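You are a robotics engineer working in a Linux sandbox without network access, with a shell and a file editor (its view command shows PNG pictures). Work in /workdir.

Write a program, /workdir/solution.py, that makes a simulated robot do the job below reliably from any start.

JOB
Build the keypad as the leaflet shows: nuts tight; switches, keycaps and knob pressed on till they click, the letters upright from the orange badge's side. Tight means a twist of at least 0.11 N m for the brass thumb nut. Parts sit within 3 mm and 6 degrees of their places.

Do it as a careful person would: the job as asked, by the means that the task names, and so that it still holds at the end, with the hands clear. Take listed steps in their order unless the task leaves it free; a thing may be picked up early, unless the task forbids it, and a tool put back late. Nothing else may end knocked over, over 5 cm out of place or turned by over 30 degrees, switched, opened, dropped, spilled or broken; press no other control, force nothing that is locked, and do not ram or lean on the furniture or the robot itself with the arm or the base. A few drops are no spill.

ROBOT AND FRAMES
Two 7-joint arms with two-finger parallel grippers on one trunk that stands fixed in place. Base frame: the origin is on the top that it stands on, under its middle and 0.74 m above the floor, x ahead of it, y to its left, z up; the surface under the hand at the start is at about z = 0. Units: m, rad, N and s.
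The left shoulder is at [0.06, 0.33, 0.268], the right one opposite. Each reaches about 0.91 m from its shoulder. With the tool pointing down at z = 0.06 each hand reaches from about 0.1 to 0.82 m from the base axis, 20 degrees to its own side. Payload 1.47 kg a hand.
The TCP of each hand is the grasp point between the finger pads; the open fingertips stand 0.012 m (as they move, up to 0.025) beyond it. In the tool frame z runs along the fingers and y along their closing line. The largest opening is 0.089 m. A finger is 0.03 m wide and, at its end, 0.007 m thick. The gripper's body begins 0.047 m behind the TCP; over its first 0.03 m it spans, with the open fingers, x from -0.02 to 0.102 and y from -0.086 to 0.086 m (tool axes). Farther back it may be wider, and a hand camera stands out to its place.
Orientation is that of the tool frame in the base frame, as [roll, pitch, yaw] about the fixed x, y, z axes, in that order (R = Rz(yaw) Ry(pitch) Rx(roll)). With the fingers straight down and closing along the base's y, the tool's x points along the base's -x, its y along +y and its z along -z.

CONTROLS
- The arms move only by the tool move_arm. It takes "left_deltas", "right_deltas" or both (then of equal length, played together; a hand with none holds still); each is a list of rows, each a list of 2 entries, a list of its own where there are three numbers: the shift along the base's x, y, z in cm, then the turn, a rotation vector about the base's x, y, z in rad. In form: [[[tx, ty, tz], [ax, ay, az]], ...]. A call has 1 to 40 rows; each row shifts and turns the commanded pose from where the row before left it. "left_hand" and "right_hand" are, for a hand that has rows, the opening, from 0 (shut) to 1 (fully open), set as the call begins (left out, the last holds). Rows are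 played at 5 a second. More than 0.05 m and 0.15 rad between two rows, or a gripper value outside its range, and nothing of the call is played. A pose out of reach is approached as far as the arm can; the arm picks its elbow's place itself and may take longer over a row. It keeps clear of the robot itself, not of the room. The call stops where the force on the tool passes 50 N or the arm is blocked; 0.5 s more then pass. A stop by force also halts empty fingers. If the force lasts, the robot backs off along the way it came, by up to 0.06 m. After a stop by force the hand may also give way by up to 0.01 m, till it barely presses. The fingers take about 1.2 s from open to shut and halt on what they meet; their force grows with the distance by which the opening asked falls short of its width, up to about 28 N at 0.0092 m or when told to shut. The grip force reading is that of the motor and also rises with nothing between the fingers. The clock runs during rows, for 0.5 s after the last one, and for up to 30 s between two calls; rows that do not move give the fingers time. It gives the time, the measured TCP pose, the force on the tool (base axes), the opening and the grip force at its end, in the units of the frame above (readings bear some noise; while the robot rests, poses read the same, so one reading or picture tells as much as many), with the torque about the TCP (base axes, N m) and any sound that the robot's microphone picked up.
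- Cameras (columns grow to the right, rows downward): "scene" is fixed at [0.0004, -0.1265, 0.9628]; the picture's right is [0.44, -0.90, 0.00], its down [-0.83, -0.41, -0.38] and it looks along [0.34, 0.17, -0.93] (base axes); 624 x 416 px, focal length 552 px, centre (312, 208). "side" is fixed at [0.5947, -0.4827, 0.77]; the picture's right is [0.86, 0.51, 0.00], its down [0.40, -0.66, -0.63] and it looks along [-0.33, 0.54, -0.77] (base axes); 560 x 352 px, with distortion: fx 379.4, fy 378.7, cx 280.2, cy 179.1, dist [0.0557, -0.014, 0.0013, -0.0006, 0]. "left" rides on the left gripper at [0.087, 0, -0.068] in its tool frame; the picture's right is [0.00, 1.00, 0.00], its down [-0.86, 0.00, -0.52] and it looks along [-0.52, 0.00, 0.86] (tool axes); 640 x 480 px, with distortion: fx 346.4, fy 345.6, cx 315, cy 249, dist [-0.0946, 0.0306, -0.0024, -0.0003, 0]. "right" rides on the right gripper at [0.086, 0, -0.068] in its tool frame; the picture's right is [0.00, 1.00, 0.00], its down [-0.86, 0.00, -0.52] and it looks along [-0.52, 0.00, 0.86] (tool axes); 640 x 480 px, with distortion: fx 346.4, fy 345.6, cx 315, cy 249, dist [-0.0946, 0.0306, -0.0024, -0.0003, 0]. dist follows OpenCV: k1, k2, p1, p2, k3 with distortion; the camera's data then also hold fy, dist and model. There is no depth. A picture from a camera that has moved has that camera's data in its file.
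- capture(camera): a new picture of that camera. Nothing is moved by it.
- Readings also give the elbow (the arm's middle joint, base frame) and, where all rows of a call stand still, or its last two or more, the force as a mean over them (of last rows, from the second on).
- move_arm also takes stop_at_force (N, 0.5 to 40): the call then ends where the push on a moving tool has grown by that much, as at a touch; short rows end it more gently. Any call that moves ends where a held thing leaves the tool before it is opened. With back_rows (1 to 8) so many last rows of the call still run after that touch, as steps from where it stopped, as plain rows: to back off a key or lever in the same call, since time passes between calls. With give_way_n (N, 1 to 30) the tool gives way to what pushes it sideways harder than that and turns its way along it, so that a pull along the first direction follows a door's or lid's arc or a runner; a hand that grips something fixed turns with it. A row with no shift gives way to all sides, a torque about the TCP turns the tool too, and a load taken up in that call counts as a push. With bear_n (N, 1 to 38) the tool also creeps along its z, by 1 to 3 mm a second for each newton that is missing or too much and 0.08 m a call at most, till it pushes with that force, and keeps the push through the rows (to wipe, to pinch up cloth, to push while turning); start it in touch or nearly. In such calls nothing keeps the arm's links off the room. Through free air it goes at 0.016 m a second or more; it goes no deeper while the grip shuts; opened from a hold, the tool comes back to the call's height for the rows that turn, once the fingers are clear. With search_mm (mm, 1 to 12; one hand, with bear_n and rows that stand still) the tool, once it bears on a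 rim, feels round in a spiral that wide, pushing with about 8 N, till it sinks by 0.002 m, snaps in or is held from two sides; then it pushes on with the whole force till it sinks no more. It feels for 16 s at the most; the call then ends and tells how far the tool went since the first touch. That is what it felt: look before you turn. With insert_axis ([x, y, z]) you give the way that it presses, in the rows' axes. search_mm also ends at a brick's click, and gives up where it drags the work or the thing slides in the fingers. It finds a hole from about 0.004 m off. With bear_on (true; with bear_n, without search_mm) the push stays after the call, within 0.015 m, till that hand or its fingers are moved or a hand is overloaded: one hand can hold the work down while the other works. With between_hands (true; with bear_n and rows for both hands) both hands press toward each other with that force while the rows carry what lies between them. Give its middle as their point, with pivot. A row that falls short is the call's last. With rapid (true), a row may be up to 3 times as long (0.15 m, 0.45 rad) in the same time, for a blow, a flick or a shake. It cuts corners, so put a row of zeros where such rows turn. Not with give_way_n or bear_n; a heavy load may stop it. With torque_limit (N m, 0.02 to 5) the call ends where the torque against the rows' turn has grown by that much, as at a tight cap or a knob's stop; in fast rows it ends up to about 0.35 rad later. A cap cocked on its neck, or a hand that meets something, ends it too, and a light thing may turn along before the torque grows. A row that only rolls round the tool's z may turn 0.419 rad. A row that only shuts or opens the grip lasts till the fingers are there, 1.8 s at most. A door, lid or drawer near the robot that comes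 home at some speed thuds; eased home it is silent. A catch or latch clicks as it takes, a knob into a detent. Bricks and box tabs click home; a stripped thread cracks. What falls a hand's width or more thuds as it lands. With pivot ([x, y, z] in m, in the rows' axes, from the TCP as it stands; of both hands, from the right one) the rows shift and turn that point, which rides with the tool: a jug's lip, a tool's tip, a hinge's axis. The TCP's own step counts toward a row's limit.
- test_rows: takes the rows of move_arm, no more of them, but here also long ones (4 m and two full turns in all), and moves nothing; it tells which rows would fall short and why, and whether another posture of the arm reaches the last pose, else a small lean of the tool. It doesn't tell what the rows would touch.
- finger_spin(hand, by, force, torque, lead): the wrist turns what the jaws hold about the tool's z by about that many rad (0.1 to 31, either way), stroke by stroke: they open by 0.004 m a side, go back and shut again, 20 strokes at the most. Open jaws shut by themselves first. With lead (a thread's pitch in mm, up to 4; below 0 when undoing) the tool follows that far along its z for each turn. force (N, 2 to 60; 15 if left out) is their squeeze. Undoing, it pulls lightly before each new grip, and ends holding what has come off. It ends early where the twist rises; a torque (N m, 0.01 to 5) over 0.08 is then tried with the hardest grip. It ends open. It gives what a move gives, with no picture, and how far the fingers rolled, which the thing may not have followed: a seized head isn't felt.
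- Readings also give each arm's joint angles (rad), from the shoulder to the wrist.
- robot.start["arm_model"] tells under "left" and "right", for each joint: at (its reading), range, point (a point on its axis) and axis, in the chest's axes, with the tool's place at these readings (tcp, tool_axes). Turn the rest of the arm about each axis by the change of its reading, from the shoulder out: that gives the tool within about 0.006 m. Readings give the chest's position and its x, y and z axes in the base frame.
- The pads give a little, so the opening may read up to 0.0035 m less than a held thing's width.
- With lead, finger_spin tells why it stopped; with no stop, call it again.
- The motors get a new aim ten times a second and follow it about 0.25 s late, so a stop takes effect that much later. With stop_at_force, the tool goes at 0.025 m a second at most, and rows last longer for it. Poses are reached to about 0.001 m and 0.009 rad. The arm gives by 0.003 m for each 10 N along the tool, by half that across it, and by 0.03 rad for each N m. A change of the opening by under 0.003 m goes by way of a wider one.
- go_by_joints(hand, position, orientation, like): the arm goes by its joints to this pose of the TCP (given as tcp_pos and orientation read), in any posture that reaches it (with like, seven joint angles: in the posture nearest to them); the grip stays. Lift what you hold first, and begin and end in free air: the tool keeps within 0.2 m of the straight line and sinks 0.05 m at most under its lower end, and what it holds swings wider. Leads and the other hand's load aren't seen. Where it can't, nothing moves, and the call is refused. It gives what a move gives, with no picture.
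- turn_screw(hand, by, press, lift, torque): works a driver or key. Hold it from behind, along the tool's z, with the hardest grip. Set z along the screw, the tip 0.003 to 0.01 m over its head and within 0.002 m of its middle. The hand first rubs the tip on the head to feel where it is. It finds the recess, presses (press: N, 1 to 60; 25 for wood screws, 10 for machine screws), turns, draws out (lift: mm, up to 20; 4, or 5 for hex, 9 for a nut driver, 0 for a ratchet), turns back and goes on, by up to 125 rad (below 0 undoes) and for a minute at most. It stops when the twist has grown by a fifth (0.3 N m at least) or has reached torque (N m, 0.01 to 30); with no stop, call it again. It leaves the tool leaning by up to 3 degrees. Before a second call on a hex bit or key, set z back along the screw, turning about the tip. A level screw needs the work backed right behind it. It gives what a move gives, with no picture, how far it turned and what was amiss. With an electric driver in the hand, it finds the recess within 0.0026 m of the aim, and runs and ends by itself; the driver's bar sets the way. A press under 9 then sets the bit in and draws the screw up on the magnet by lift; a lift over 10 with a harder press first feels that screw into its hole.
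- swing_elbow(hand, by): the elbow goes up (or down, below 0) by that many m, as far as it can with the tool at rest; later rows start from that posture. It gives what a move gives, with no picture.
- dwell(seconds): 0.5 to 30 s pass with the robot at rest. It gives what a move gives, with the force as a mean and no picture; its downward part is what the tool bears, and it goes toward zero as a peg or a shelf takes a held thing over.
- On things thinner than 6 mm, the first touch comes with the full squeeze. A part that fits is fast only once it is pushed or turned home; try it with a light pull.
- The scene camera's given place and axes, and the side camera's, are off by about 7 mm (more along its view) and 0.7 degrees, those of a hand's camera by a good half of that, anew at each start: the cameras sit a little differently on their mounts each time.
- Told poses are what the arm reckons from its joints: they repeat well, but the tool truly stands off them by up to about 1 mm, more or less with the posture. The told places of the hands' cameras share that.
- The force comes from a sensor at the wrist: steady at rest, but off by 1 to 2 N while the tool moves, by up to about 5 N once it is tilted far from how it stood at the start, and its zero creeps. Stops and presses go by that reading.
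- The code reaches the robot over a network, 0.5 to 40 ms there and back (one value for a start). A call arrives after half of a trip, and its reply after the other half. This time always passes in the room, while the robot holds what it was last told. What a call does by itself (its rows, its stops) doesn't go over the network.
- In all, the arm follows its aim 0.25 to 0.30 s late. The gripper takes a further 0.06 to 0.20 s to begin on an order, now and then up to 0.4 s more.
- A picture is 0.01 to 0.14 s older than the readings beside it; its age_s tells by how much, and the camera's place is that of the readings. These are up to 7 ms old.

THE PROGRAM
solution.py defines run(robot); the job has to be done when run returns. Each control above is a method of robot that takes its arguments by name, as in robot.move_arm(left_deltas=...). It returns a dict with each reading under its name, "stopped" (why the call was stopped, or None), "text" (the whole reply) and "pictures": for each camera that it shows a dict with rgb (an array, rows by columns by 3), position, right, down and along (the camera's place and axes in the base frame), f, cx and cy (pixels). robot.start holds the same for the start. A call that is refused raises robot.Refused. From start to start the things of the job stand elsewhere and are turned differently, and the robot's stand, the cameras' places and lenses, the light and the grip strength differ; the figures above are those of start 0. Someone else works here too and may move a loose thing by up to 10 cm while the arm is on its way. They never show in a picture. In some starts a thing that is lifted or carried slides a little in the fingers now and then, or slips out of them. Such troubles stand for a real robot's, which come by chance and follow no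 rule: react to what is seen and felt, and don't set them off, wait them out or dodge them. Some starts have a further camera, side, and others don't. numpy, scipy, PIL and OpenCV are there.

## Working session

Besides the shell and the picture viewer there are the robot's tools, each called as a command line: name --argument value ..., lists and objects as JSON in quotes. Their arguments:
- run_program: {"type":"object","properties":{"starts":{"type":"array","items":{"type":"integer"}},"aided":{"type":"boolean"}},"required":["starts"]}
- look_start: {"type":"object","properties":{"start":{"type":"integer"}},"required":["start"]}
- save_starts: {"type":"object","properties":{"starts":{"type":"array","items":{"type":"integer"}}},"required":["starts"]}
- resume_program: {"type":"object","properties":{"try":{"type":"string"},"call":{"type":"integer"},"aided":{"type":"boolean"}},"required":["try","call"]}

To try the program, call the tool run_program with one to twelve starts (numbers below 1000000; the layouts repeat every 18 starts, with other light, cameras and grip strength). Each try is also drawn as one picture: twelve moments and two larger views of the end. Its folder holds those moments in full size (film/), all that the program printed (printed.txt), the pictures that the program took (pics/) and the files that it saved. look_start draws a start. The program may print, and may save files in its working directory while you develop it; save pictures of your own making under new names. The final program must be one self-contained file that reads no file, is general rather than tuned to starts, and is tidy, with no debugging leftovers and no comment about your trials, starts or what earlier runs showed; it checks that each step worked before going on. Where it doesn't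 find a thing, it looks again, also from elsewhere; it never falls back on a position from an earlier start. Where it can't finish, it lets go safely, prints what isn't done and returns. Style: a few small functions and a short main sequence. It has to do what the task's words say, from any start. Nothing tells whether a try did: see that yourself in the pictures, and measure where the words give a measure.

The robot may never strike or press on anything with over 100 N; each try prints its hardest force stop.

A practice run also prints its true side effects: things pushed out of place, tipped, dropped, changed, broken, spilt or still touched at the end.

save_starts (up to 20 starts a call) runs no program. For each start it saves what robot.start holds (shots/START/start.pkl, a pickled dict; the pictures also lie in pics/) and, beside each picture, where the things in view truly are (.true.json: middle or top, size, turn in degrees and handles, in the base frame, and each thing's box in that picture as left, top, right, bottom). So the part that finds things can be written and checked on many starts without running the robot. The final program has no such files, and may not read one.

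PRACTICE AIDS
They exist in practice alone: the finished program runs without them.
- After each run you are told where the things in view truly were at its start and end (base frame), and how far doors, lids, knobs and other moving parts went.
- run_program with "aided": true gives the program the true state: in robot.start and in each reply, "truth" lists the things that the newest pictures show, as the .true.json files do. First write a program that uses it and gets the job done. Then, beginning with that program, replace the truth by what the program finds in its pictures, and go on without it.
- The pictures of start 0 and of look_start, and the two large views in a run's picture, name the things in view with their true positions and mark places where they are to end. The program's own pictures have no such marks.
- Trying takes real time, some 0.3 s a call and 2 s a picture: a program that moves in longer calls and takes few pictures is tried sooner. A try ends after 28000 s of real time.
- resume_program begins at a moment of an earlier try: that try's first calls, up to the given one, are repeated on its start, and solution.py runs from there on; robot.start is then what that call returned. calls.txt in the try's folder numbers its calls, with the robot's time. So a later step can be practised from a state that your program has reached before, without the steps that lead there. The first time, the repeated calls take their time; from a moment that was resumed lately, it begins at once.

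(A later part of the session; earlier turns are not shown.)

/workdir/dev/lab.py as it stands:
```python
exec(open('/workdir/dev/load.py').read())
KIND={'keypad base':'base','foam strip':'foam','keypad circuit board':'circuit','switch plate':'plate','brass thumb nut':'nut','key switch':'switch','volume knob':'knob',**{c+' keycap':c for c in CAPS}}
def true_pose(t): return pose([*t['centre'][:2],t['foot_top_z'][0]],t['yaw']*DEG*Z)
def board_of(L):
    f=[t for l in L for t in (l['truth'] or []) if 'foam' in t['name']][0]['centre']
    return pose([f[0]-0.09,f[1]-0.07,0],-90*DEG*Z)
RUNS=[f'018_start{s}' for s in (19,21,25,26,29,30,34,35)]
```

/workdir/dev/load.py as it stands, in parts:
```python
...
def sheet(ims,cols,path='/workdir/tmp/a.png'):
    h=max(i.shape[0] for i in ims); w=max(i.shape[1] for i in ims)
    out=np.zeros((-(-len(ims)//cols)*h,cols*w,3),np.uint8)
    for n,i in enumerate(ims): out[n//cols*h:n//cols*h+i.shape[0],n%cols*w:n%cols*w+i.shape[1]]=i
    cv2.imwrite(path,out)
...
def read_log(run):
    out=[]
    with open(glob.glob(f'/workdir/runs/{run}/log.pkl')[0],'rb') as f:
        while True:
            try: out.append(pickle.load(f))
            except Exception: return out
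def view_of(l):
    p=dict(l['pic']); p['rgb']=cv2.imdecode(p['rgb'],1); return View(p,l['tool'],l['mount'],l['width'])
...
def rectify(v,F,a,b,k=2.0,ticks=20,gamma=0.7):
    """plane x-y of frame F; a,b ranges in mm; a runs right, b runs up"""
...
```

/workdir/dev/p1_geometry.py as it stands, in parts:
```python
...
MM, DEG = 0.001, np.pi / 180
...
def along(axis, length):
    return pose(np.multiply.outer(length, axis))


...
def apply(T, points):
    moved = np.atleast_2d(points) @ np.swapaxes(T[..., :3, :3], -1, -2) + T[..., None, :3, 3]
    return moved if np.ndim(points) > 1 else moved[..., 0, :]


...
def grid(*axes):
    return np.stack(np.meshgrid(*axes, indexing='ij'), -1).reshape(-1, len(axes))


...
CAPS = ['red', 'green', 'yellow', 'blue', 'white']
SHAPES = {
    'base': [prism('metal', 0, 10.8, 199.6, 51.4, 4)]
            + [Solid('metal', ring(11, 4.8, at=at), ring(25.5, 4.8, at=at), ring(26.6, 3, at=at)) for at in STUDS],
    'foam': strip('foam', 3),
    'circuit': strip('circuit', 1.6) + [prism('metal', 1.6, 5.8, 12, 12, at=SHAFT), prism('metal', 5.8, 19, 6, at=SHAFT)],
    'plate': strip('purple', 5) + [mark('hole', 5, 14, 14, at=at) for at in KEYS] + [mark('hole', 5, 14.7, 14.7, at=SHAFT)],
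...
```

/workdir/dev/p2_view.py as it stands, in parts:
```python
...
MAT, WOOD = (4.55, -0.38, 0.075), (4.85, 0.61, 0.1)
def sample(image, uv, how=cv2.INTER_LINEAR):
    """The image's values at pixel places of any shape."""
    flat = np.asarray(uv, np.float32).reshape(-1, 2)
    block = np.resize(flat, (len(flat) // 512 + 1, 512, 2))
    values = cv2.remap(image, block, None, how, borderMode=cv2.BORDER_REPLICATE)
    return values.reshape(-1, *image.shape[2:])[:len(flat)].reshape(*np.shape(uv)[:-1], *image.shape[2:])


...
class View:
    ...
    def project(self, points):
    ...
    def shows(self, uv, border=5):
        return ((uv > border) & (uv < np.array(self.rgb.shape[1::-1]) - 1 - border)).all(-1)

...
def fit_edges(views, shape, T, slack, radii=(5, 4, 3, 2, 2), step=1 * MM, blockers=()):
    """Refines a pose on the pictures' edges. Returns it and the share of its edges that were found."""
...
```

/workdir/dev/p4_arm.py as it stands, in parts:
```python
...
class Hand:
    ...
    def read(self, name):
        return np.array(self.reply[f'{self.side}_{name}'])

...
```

View /workdir/tmp/a.png

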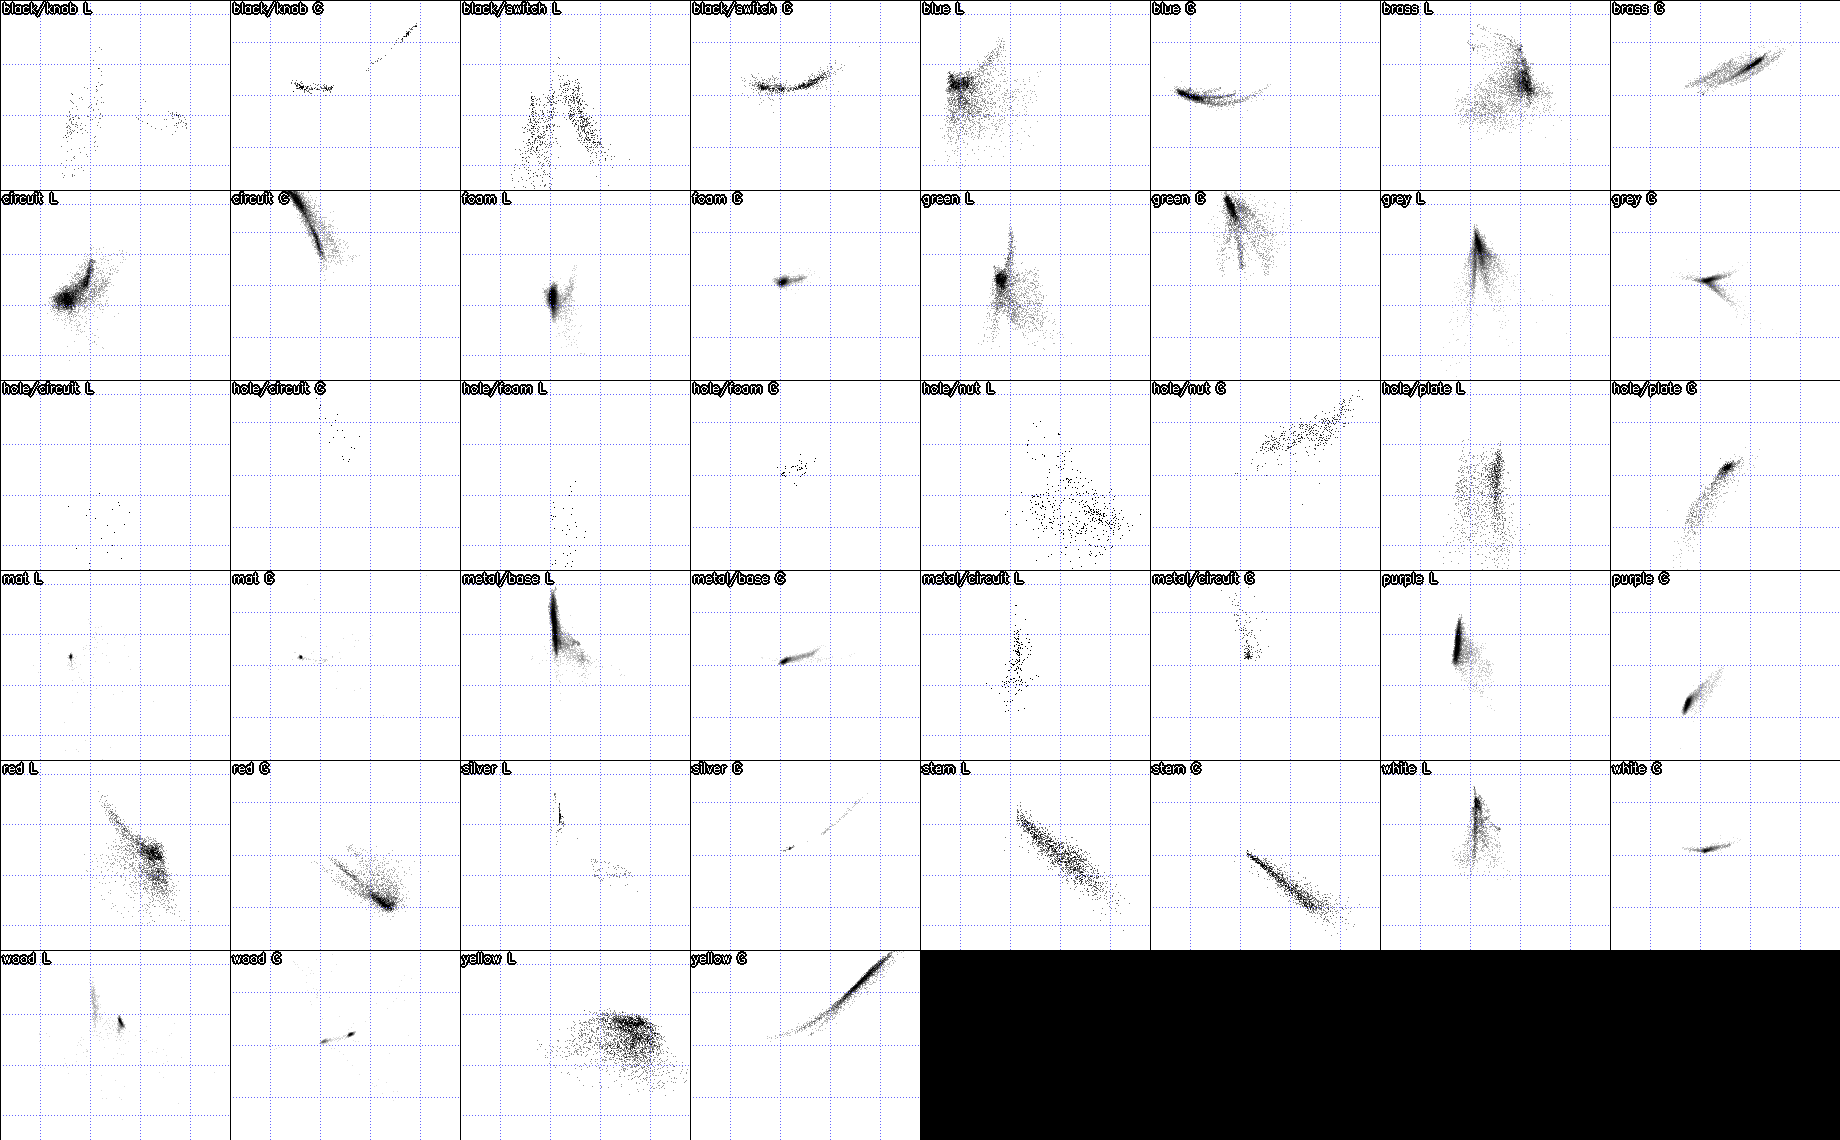

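```bash
cd /workdir; cat > dev/t.py <<'E'
exec(open('/workdir/dev/lab.py').read())
# legends, label and cloth heights
ims=[]
for r in RUNS[:4]:
    L=read_log(r); C=[l for l in L if isinstance(l['tag'],dict)]
    for c in CAPS:
        ab=[l for l in C if l['tag']['name']==c+' keycap']; t=ab[0]['tag']; V=[view_of(a) for a in ab]
        T,q=fit_edges(V,SHAPES[c],true_pose(t),[2*MM,2*MM,1*MM,0.004,0.004,0.03],(5,4,3,2,2),0.7*MM)
        if r in RUNS[1:3]: ims.append(rectify(V[0],T@along(Z,0.012),(-10,10),(-10,10),k=16,ticks=2))
    if r==RUNS[1]:
        B=board_of(L); v=[view_of(l) for l in L if l['tag']=='survey']
        lab=rectify(v[6],B@along(Z,0.008),(180,290),(-135,-75),k=7,ticks=10)
        lab2=rectify(v[7],B@along(Z,0.008),(180,290),(-135,-75),k=7,ticks=10)
sheet(ims,5,'tmp/b.png'); a=cv2.imread('tmp/b.png'); b=np.hstack([lab,lab2]); b=cv2.copyMakeBorder(b,0,0,0,a.shape[1]-b.shape[1],0)
cv2.imwrite('tmp/a.png',np.vstack([a,b]))
# visual hull height of the cloths
L=read_log(RUNS[3]); V=[view_of(l) for l in L if l['tag']!='finger']
for nm,box in (('red',(0.15,0.36,0.4,0.6)),('yellow',(0.22,0.42,-0.53,-0.38))):
  g=grid(np.arange(box[0],box[1],0.005),np.arange(box[2],box[3],0.005))
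  for z in (0.02,0.04,0.06,0.08,0.1,0.12):
    free=np.zeros(len(g),bool); n=0
    for v in V:
        P=np.c_[g,np.full(len(g),z)]; uv=v.project(P); t=sample(v.tones,uv); ok=v.shows(uv)&((P-v.eye)@v.camera[:3,2]>0.05)
        free|=ok&((np.abs(t-MAT)<[0.5,0.12,0.05]).all(1)|(np.abs(t-WOOD)<[0.5,0.12,0.05]).all(1)); n=n+ok
    print(nm,z,((~free)&(n>=2)).sum()*0.25,'cm2')
E
python3 dev/t.py
```

```text
red 0.02 271.5 cm2
red 0.04 237.25 cm2
red 0.06 198.25 cm2
red 0.08 154.5 cm2
red 0.1 115.0 cm2
red 0.12 84.75 cm2
yellow 0.02 158.75 cm2
yellow 0.04 166.25 cm2
yellow 0.06 168.75 cm2
yellow 0.08 149.75 cm2
yellow 0.1 137.5 cm2
yellow 0.12 110.25 cm2
```

View /workdir/tmp/a.png

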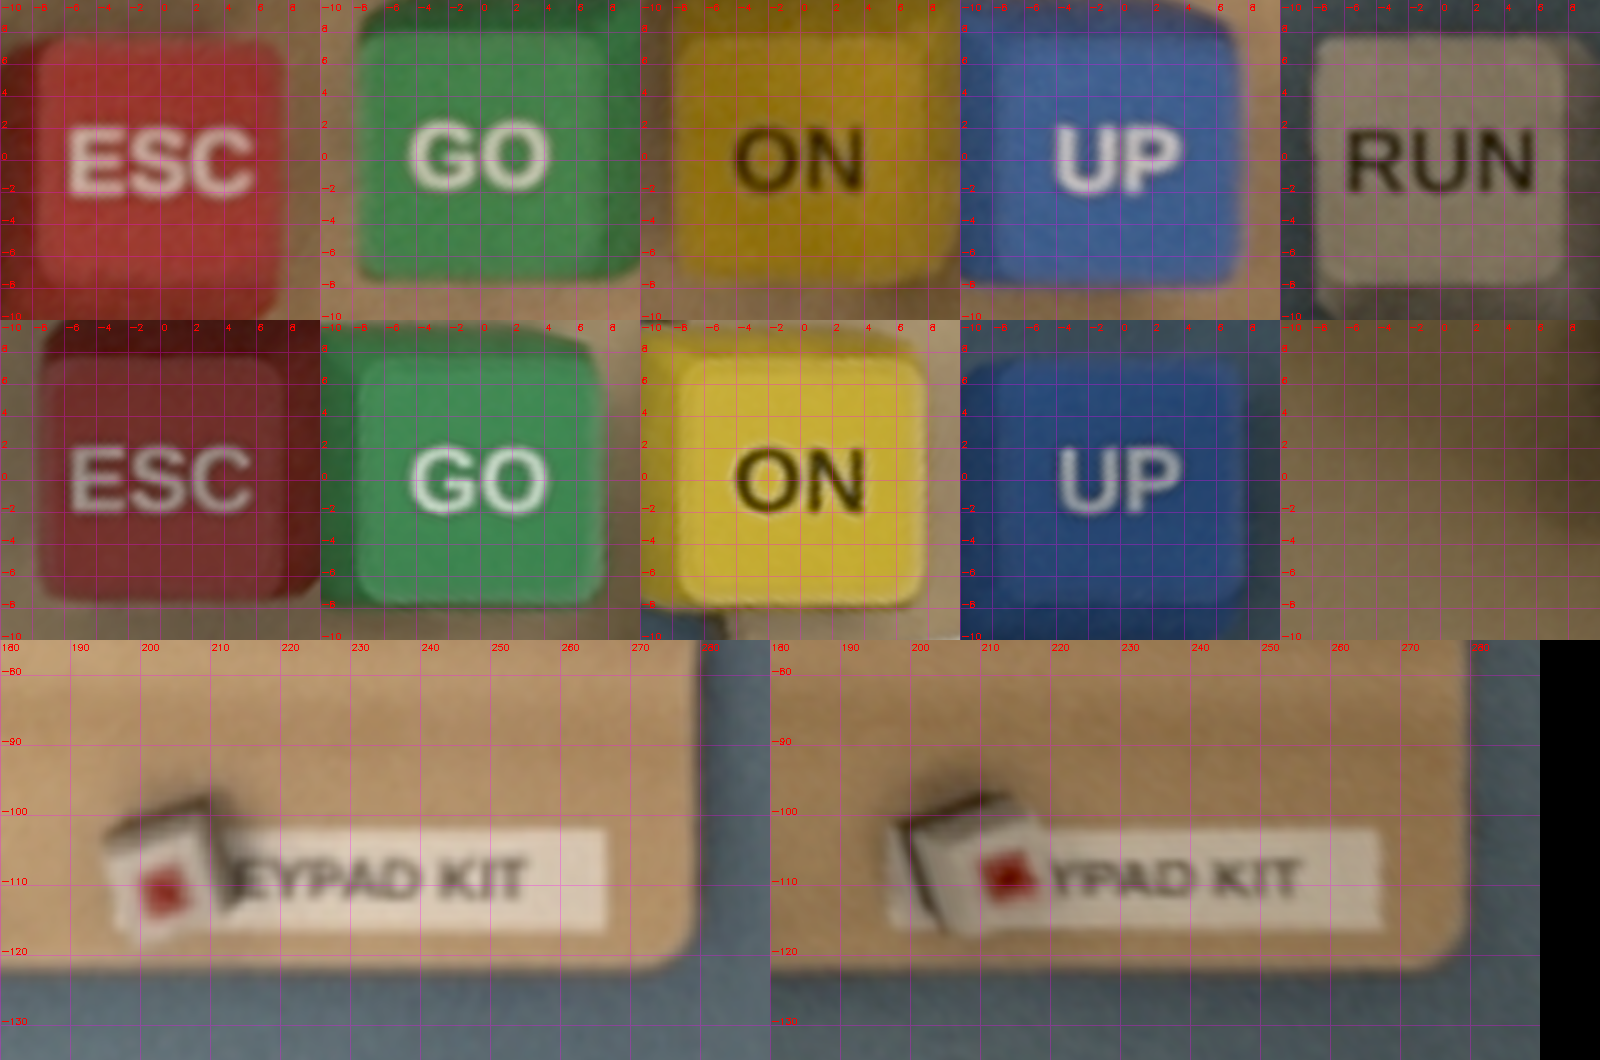

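```bash
cd /workdir; cat > dev/t.py <<'E'
exec(open('/workdir/dev/lab.py').read())
L=read_log(RUNS[3]); V=[view_of(l) for l in L if l['tag']=='survey']; B=board_of(L)
for nm,box,(a,b) in (('red',(0.17,0.33,0.42,0.58),(1,2)),('yellow',(0.24,0.40,-0.52,-0.4),(5,6))):
    xs,ys=np.arange(box[0],box[1],0.001),np.arange(box[2],box[3],0.001); g=grid(xs,ys); C=[]; zs=np.arange(0,0.15,0.003)
    for z in zs:
        I=[sample(V[i].rgb.mean(2),V[i].project(np.c_[g,np.full(len(g),z)])).reshape(len(xs),-1) for i in (a,b)]
        I=[np.log(i+5) for i in I]; I=[i-cv2.GaussianBlur(i,(0,0),4) for i in I]; G=lambda x:cv2.GaussianBlur(x,(0,0),8)
        C.append(G(I[0]*I[1])/np.sqrt(G(I[0]**2)*G(I[1]**2)))
    C=np.array(C); H=np.where(C.max(0)>0.7,zs[C.argmax(0)]*1e3,-1); print(nm); print(H[::16,::14].astype(int))
# board size
for r in RUNS[:4]:
    L=read_log(r); V=[view_of(l) for l in L if l['tag']=='survey']; B=board_of(L); out=[]
    for p,n in ((np.c_[np.linspace(-.25,.25,60),np.full(60,.123)],Y),(np.c_[np.linspace(-.25,.25,60),np.full(60,-.123)],-Y),(np.c_[np.full(60,.279),np.linspace(-.1,.1,60)],X),(np.c_[np.full(60,-.279),np.linspace(-.1,.1,60)],-X)):
        e=[]
        for v in V:
            P=np.c_[p,np.full(60,.008)]
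            if (apply(inv(B),v.eye)-P.mean(0))@n>0: continue
            s=np.arange(-8,8,.25); uv=v.project(apply(B,(P[:,None]+s[:,None]*MM*n).reshape(-1,3))); w=sample(v.rgb[...,0],uv).reshape(60,-1); ok=v.shows(uv).reshape(60,-1).all(1)
            e+=list(s[np.diff(w,axis=1).argmin(1)][ok]+.125)
        out.append(np.median(e))
    print(r,np.round(out,1))
E
python3 dev/t.py
```

```text
red
[[-1 -1 -1 -1 -1 -1 -1 -1 -1 -1 -1 -1]
 [-1 -1 -1 -1 -1 -1 -1 -1 -1 -1 -1 -1]
 [-1 -1 -1 -1 -1 -1 -1 -1 -1 -1 -1 -1]
 [-1 -1 -1 -1 -1 -1 -1 -1 -1 -1 -1 -1]
 [-1 -1 -1 -1 -1 -1 -1 -1 -1 -1 -1 -1]
 [-1 -1 -1 -1 -1 -1 -1 -1 -1 -1 -1 -1]
 [33 -1 -1 -1 -1 -1 -1 -1 -1 -1 -1 -1]
 [30 -1 -1 -1 -1 -1 -1 -1 -1 -1 -1 -1]
 [30 30 -1 -1 -1 -1 -1 -1 -1 -1 -1 -1]
 [30 30 -1 -1 -1 -1 -1 -1 -1 -1 -1 -1]]
yellow
[[30 30 -1 -1 -1 -1 -1  0  0]
 [30 30 -1 -1 -1 -1 -1 -1 -1]
 [-1 -1 -1 45 -1 -1 -1 -1 -1]
 [-1 -1 -1 48 33 33 -1 -1 42]
 [-1 -1 -1 -1 33 -1 -1 -1 -1]
 [39 -1 42 36 36 -1 -1 -1 -1]
 [-1 -1 -1 36 36  9  9  9 -1]
 [-1 33 33 33 33  9  9  9 -1]
 [-1 -1 -1 -1 -1  9  9 -1 -1]
 [-1 -1 -1 -1  9  9 -1 -1 -1]
 [-1 -1 -1 -1  6  9 -1 -1 -1]]
018_start19 [3.4 0.1 0.1 1.1]
018_start21 [ 3.1 -0.9  0.4  0.9]
018_start25 [ 3.1 -0.4  0.9  0.4]
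018_start26 [ 3.6 -0.6  0.1  0.6]
```

```bash
cd /workdir; ls; ls dev; cat dev/p1_geometry.py
```

```text
__pycache__
dev
old
pics
runs
shots
solution.py
start0
tmp
e1.py
fake.py
lab.py
load.py
mk.sh
o.sh
p1_geometry.py
p2_view.py
p3_room.py
p4_arm.py
spy.py
t.py
t2.py
tri.py
"""Builds the shortcut keypad: foam, circuit board, plate, nuts, switches, keycaps and knob."""
import cv2
import numpy as np
from numpy.linalg import inv, norm
from scipy.spatial import ConvexHull
from scipy.spatial.transform import Rotation

MM, DEG = 0.001, np.pi / 180
X, Y, Z = np.eye(3)


class Trouble(Exception):
    """A step did not work out."""


# ------------------------------------------------------------------ poses (most take whole stacks)

def pose(at=(0, 0, 0), turn=(0, 0, 0)):
    """A 4x4 pose from a place and a rotation vector."""
    at, turn = np.broadcast_arrays(np.asarray(at, float), np.asarray(turn, float))
    T = np.zeros(at.shape[:-1] + (4, 4))
    T[..., :3, :3] = Rotation.from_rotvec(turn.reshape(-1, 3).copy()).as_matrix().reshape(at.shape + (3,))
    T[..., :3, 3], T[..., 3, 3] = at, 1
    return T


def along(axis, length):
    return pose(np.multiply.outer(length, axis))


def about(axis, angle):
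    return pose(turn=np.multiply.outer(angle, axis))


def with_axes(at, axes):
    return pose(at, Rotation.from_matrix(np.transpose(axes)).as_rotvec())


def apply(T, points):
    moved = np.atleast_2d(points) @ np.swapaxes(T[..., :3, :3], -1, -2) + T[..., None, :3, 3]
    return moved if np.ndim(points) > 1 else moved[..., 0, :]


def turn_between(A, B):
    return Rotation.from_matrix(B[..., :3, :3] @ np.swapaxes(A[..., :3, :3], -1, -2)).as_rotvec()


def tilt(T):
    return np.arccos(np.clip(T[..., 2, 2], -1, 1))


def level(T):
    """The same pose with its z axis set plumb."""
    return pose(T[:3, 3], np.arctan2(T[1, 0] - T[0, 1], T[0, 0] + T[1, 1]) * Z)


def unit(v):
    return v / np.maximum(norm(v, axis=-1, keepdims=True), 1e-12)


def grid(*axes):
    return np.stack(np.meshgrid(*axes, indexing='ij'), -1).reshape(-1, len(axes))


def turns(count):
    return np.arange(count) * 2 * np.pi / count


DOWN = about(Y, np.pi)


# ------------------------------------------------------------------ shapes (given in mm)

def ring(z, w, d=None, corner=0.0, at=(0, 0)):
    """A rounded rectangle w by d at height z; a circle if d is None."""
    if d is None:
        xy = w / 2 * 1.004 * np.c_[np.cos(turns(24)), np.sin(turns(24))]
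    else:
        xy = np.array([(sx * (w / 2 - corner + corner * np.cos(a)), sy * (d / 2 - corner + corner * np.sin(a)))
                       for sx in (-1, 1) for sy in (-1, 1) for a in np.linspace(0, np.pi / 2, 4)])
    return np.c_[xy + at, np.full(len(xy), z)] * MM


class Solid:
    """A convex body of one paint: the hull of some points."""

    def __init__(self, paint, *points):
        hull = ConvexHull(np.unique(np.vstack(points).round(7), axis=0))
        self.paint, self.corners = paint, hull.points[hull.vertices]
        self.middle, self.half = (hull.max_bound + hull.min_bound) / 2, (hull.max_bound - hull.min_bound) / 2
        self.faces, self.normals = hull.points[hull.simplices], hull.equations[:, :3]
        self.planes = np.unique(hull.equations.round(6), axis=0)
        f, k = np.nonzero(hull.neighbors > np.arange(len(hull.simplices))[:, None])
        sides = np.stack([self.normals[f], self.normals[hull.neighbors[f, k]]], 1)
        ends = np.stack([self.faces[f, (k + 1) % 3], self.faces[f, (k + 2) % 3]], 1)
        bend = (sides[:, 0] * sides[:, 1]).sum(1)
        self.sides, self.ends, self.sharp = sides[bend < 0.9999], ends[bend < 0.9999], bend[bend < 0.9999] < 0.8

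    def edges(self, eye, step):
        """Points and directions along the outline and the creases that face the eye."""
        facing = np.einsum('ijk,ik->ij', self.sides, eye - self.ends[:, 0]) > 0
        ends = self.ends[(facing.sum(1) == 1) | (facing.all(1) & self.sharp)]
        run = ends[:, 1] - ends[:, 0]
        length = norm(run, axis=1)
        total = np.cumsum(length)
        marks = np.arange(step / 2, length.sum(), step)
        i = np.searchsorted(total, marks).clip(max=len(total) - 1)
        return ends[i, 1] - run[i] * ((total[i] - marks) / length[i])[:, None], unit(run[i])

    def surface(self, step):
        """Points all over the faces, about a step apart, and their normals."""
        a, sides = self.faces[:, 0], self.faces[:, 1:] - self.faces[:, :1]
        total = np.cumsum(norm(np.cross(sides[:, 0], sides[:, 1]), axis=1) / 2) / step ** 2
        marks = np.arange(0.5, total[-1])
        i, uv = np.searchsorted(total, marks), np.outer(marks, [0.7549, 0.5698]) % 1
        uv = np.where(uv.sum(1, keepdims=True) > 1, 1 - uv, uv)
        return a[i] + np.einsum('ij,ijk->ik', uv, sides[i]), self.normals[i]

    def distance(self, points, within):
        """At least how far the points lie outside the body; worked out closely only within that reach."""
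        out = np.abs(points - self.middle) - self.half
        out = norm(np.maximum(out, 0), axis=-1) + np.minimum(out.max(-1), 0)
        near = out < within
        out[near] = np.maximum(out[near], (points[near] @ self.planes[:, :3].T + self.planes[:, 3]).max(-1))
        return out

    def hides(self, eye, points, margin=-0.02 * MM):
        """Which points lie behind or inside the body, grown by the margin."""
        n, c = self.planes[:, :3], self.planes[:, 3] - margin
        start = eye @ n.T + c
        rate = points @ n.T + c - start
        t = -start / np.where(np.abs(rate) < 1e-12, 1e-12, rate)
        return np.where(rate < 0, t, 0).max(-1) < np.minimum(np.where(rate >= 0, t, 1).min(-1), 1)


def prism(paint, z0, z1, *outline, **where):
    return Solid(paint, ring(z0, *outline, **where), ring(z1, *outline, **where))


def mark(paint, z, *outline, **where):
    """A hole or an inlay in a face at height z."""
    return prism(paint, z - 0.015, z + 0.015, *outline, **where)


def strip(paint, thickness):
    return [prism(paint, 0, thickness, 196, 42, 3)] + [mark('hole', thickness, 5.5, at=at) for at in STUDS]


def keycap(paint):
    return [Solid(paint, ring(0, 18, 18, 1.3), ring(8.5, 17.5, 17.5, 1.6), ring(12, 15.2, 15.2, 1.7)),
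            mark('hole', 0, 5.6, 5.6)]


def finger_plate(y0, y1, y1_behind, width, z0, z1, corner):
    pad = ring(y0, width, z0 - z1, corner, at=(0, (z0 + z1) / 2))[:, [0, 2, 1]]
    back = pad.copy()
    back[:, 1] = np.interp(pad[:, 2] / MM, [z1, z0], [y1_behind, y1]) * MM
    return Solid('finger', pad, back)


# A thing's origin is in the middle of its underside; x is the reading direction and y points away from the badge.
STUDS, KEYS, SHAFT = [(-87, 7), (87, 7)], [(-58 + 21 * i, 0) for i in range(5)], (55, 0)
CAPS = ['red', 'green', 'yellow', 'blue', 'white']
SHAPES = {
    'base': [prism('metal', 0, 10.8, 199.6, 51.4, 4)]
            + [Solid('metal', ring(11, 4.8, at=at), ring(25.5, 4.8, at=at), ring(26.6, 3, at=at)) for at in STUDS],
    'foam': strip('foam', 3),
    'circuit': strip('circuit', 1.6) + [prism('metal', 1.6, 5.8, 12, 12, at=SHAFT), prism('metal', 5.8, 19, 6, at=SHAFT)],
    'plate': strip('purple', 5) + [mark('hole', 5, 14, 14, at=at) for at in KEYS] + [mark('hole', 5, 14.7, 14.7, at=SHAFT)],
    'nut': [prism('brass', 0, 3, 12.5), Solid('brass', ring(3, 17.7), ring(9.8, 17.7), ring(10.6, 16)),
            mark('hole', 10.6, 5.6), mark('hole', 0, 5.6)],
    'switch': [prism('black', 0, 4.5, 13.7, 13.7), prism('black', 4.5, 4.8, 14.7, 14.7),
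               Solid('grey', ring(4.8, 14.7, 14.7, 1), ring(9.9, 13.8, 13.8, 1), ring(10.7, 12.4, 12.4, 1)),
               prism('stem', 10.7, 11.2, 6.3, 6.3), prism('stem', 11.2, 15.8, 3.6, 3.6, 1.5)],
    'knob': [Solid('black', ring(0, 19.5), ring(14.3, 19.5), ring(15.8, 17.4)), mark('silver', 15.9, 16.2),
             mark('hole', 0, 6.5)],
    **{colour: keycap(colour) for colour in CAPS},
    'board': [prism('wood', 0, 8, 560, 250, 8)] + [prism('wood', 8, 17, 6, 26, at=(x, 90)) for x in (-125, -15, 95, 205)]
             + [prism('wood', 8, 17, 26, 6, at=(-238, y)) for y in (-43, 67)],
    'leaflet': [Solid('paper', ring(0, 422, 200, at=(0, 97)), ring(262, 422, 3, at=(0, 149)))],
}

# The robot's camera stand and the columns of its arms, in the base frame.
TRUNK = [prism('robot', 0, 45, 102), prism('robot', 45, 92, 72), prism('robot', 90, 106, 190, 58, 6, at=(-22, 0)),
         Solid('robot', ring(100, 36, at=(-2, 0)), ring(700, 36, at=(-150, 0)))]
TRUNK += [prism('robot', 0, top, w, at=(60, y)) for y in (-330, 330) for top, w in ((12, 127), (330, 96))]

# A finger's origin is in the middle of its pad's end, with y pointing outward.
FINGER = [finger_plate(0, 2, 2, 28, -1, -37.1, 0.6), finger_plate(2, 6.7, 8.35, 32.6, 0, -38, 3),
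          finger_plate(5, 13.85, 13.95, 16.9, -11.1, -45, 0.3),
          Solid('finger', *[ring(x, 11.9, at=(10.95, -45.4))[:, [2, 0, 1]] for x in (-13.8, 13.8)])]
LINKAGE = Solid('finger', np.array([(x, y, z) for x in (-15, 15) for y, z in
                                    ((3, -44), (18, -45), (42, -58), (42, -85), (-12, -85))]) * MM)
OPEN = 88.9 * MM


def tip_reach(width):
    """How far the fingertips stand beyond the TCP at this opening."""
    return -31.9 * MM + np.sqrt((56.3 * MM) ** 2 - (width / 2 - 8.6 * MM) ** 2)


def finger_poses(width):
    return about(Z, turns(2)) @ pose([0, width / 2, tip_reach(width)])


def balls(points, radius):
    return np.concatenate([points, np.broadcast_to(radius, points.shape[:-1])[..., None]], -1)


def hand_balls(width):
    """Balls (x, y, z, radius) in the tool frame that cover the hand, with a margin where it is bulky."""
    finger = np.vstack([grid(np.linspace(-15.7, 15.7, 8), [0, 7], [0, -4, -9, -15, -22, -30]),
                        grid([-8, 0, 8], [14], [-11, -16, -22, -30])]) * MM
    side = width / MM * 0.35 + 40
    body = [balls(grid([0], [-side, side], [-62, -85]), 21), balls(grid([0], [8 - side, side - 8], [-48]), 19),
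            balls(grid([0], [-22, 22], [-78, -105, -130]), 39), balls(grid([-40], [-12, 12], [-100]), 25),
            balls(np.array([(90, 0, -80), (88, 0, -95), (60, 0, -115)]), 25), balls(grid([0], [0], [-165, -205, -240]), 53)]
    return np.vstack([balls(apply(finger_poses(width), finger).reshape(-1, 3), 0), np.vstack(body) * MM])
```

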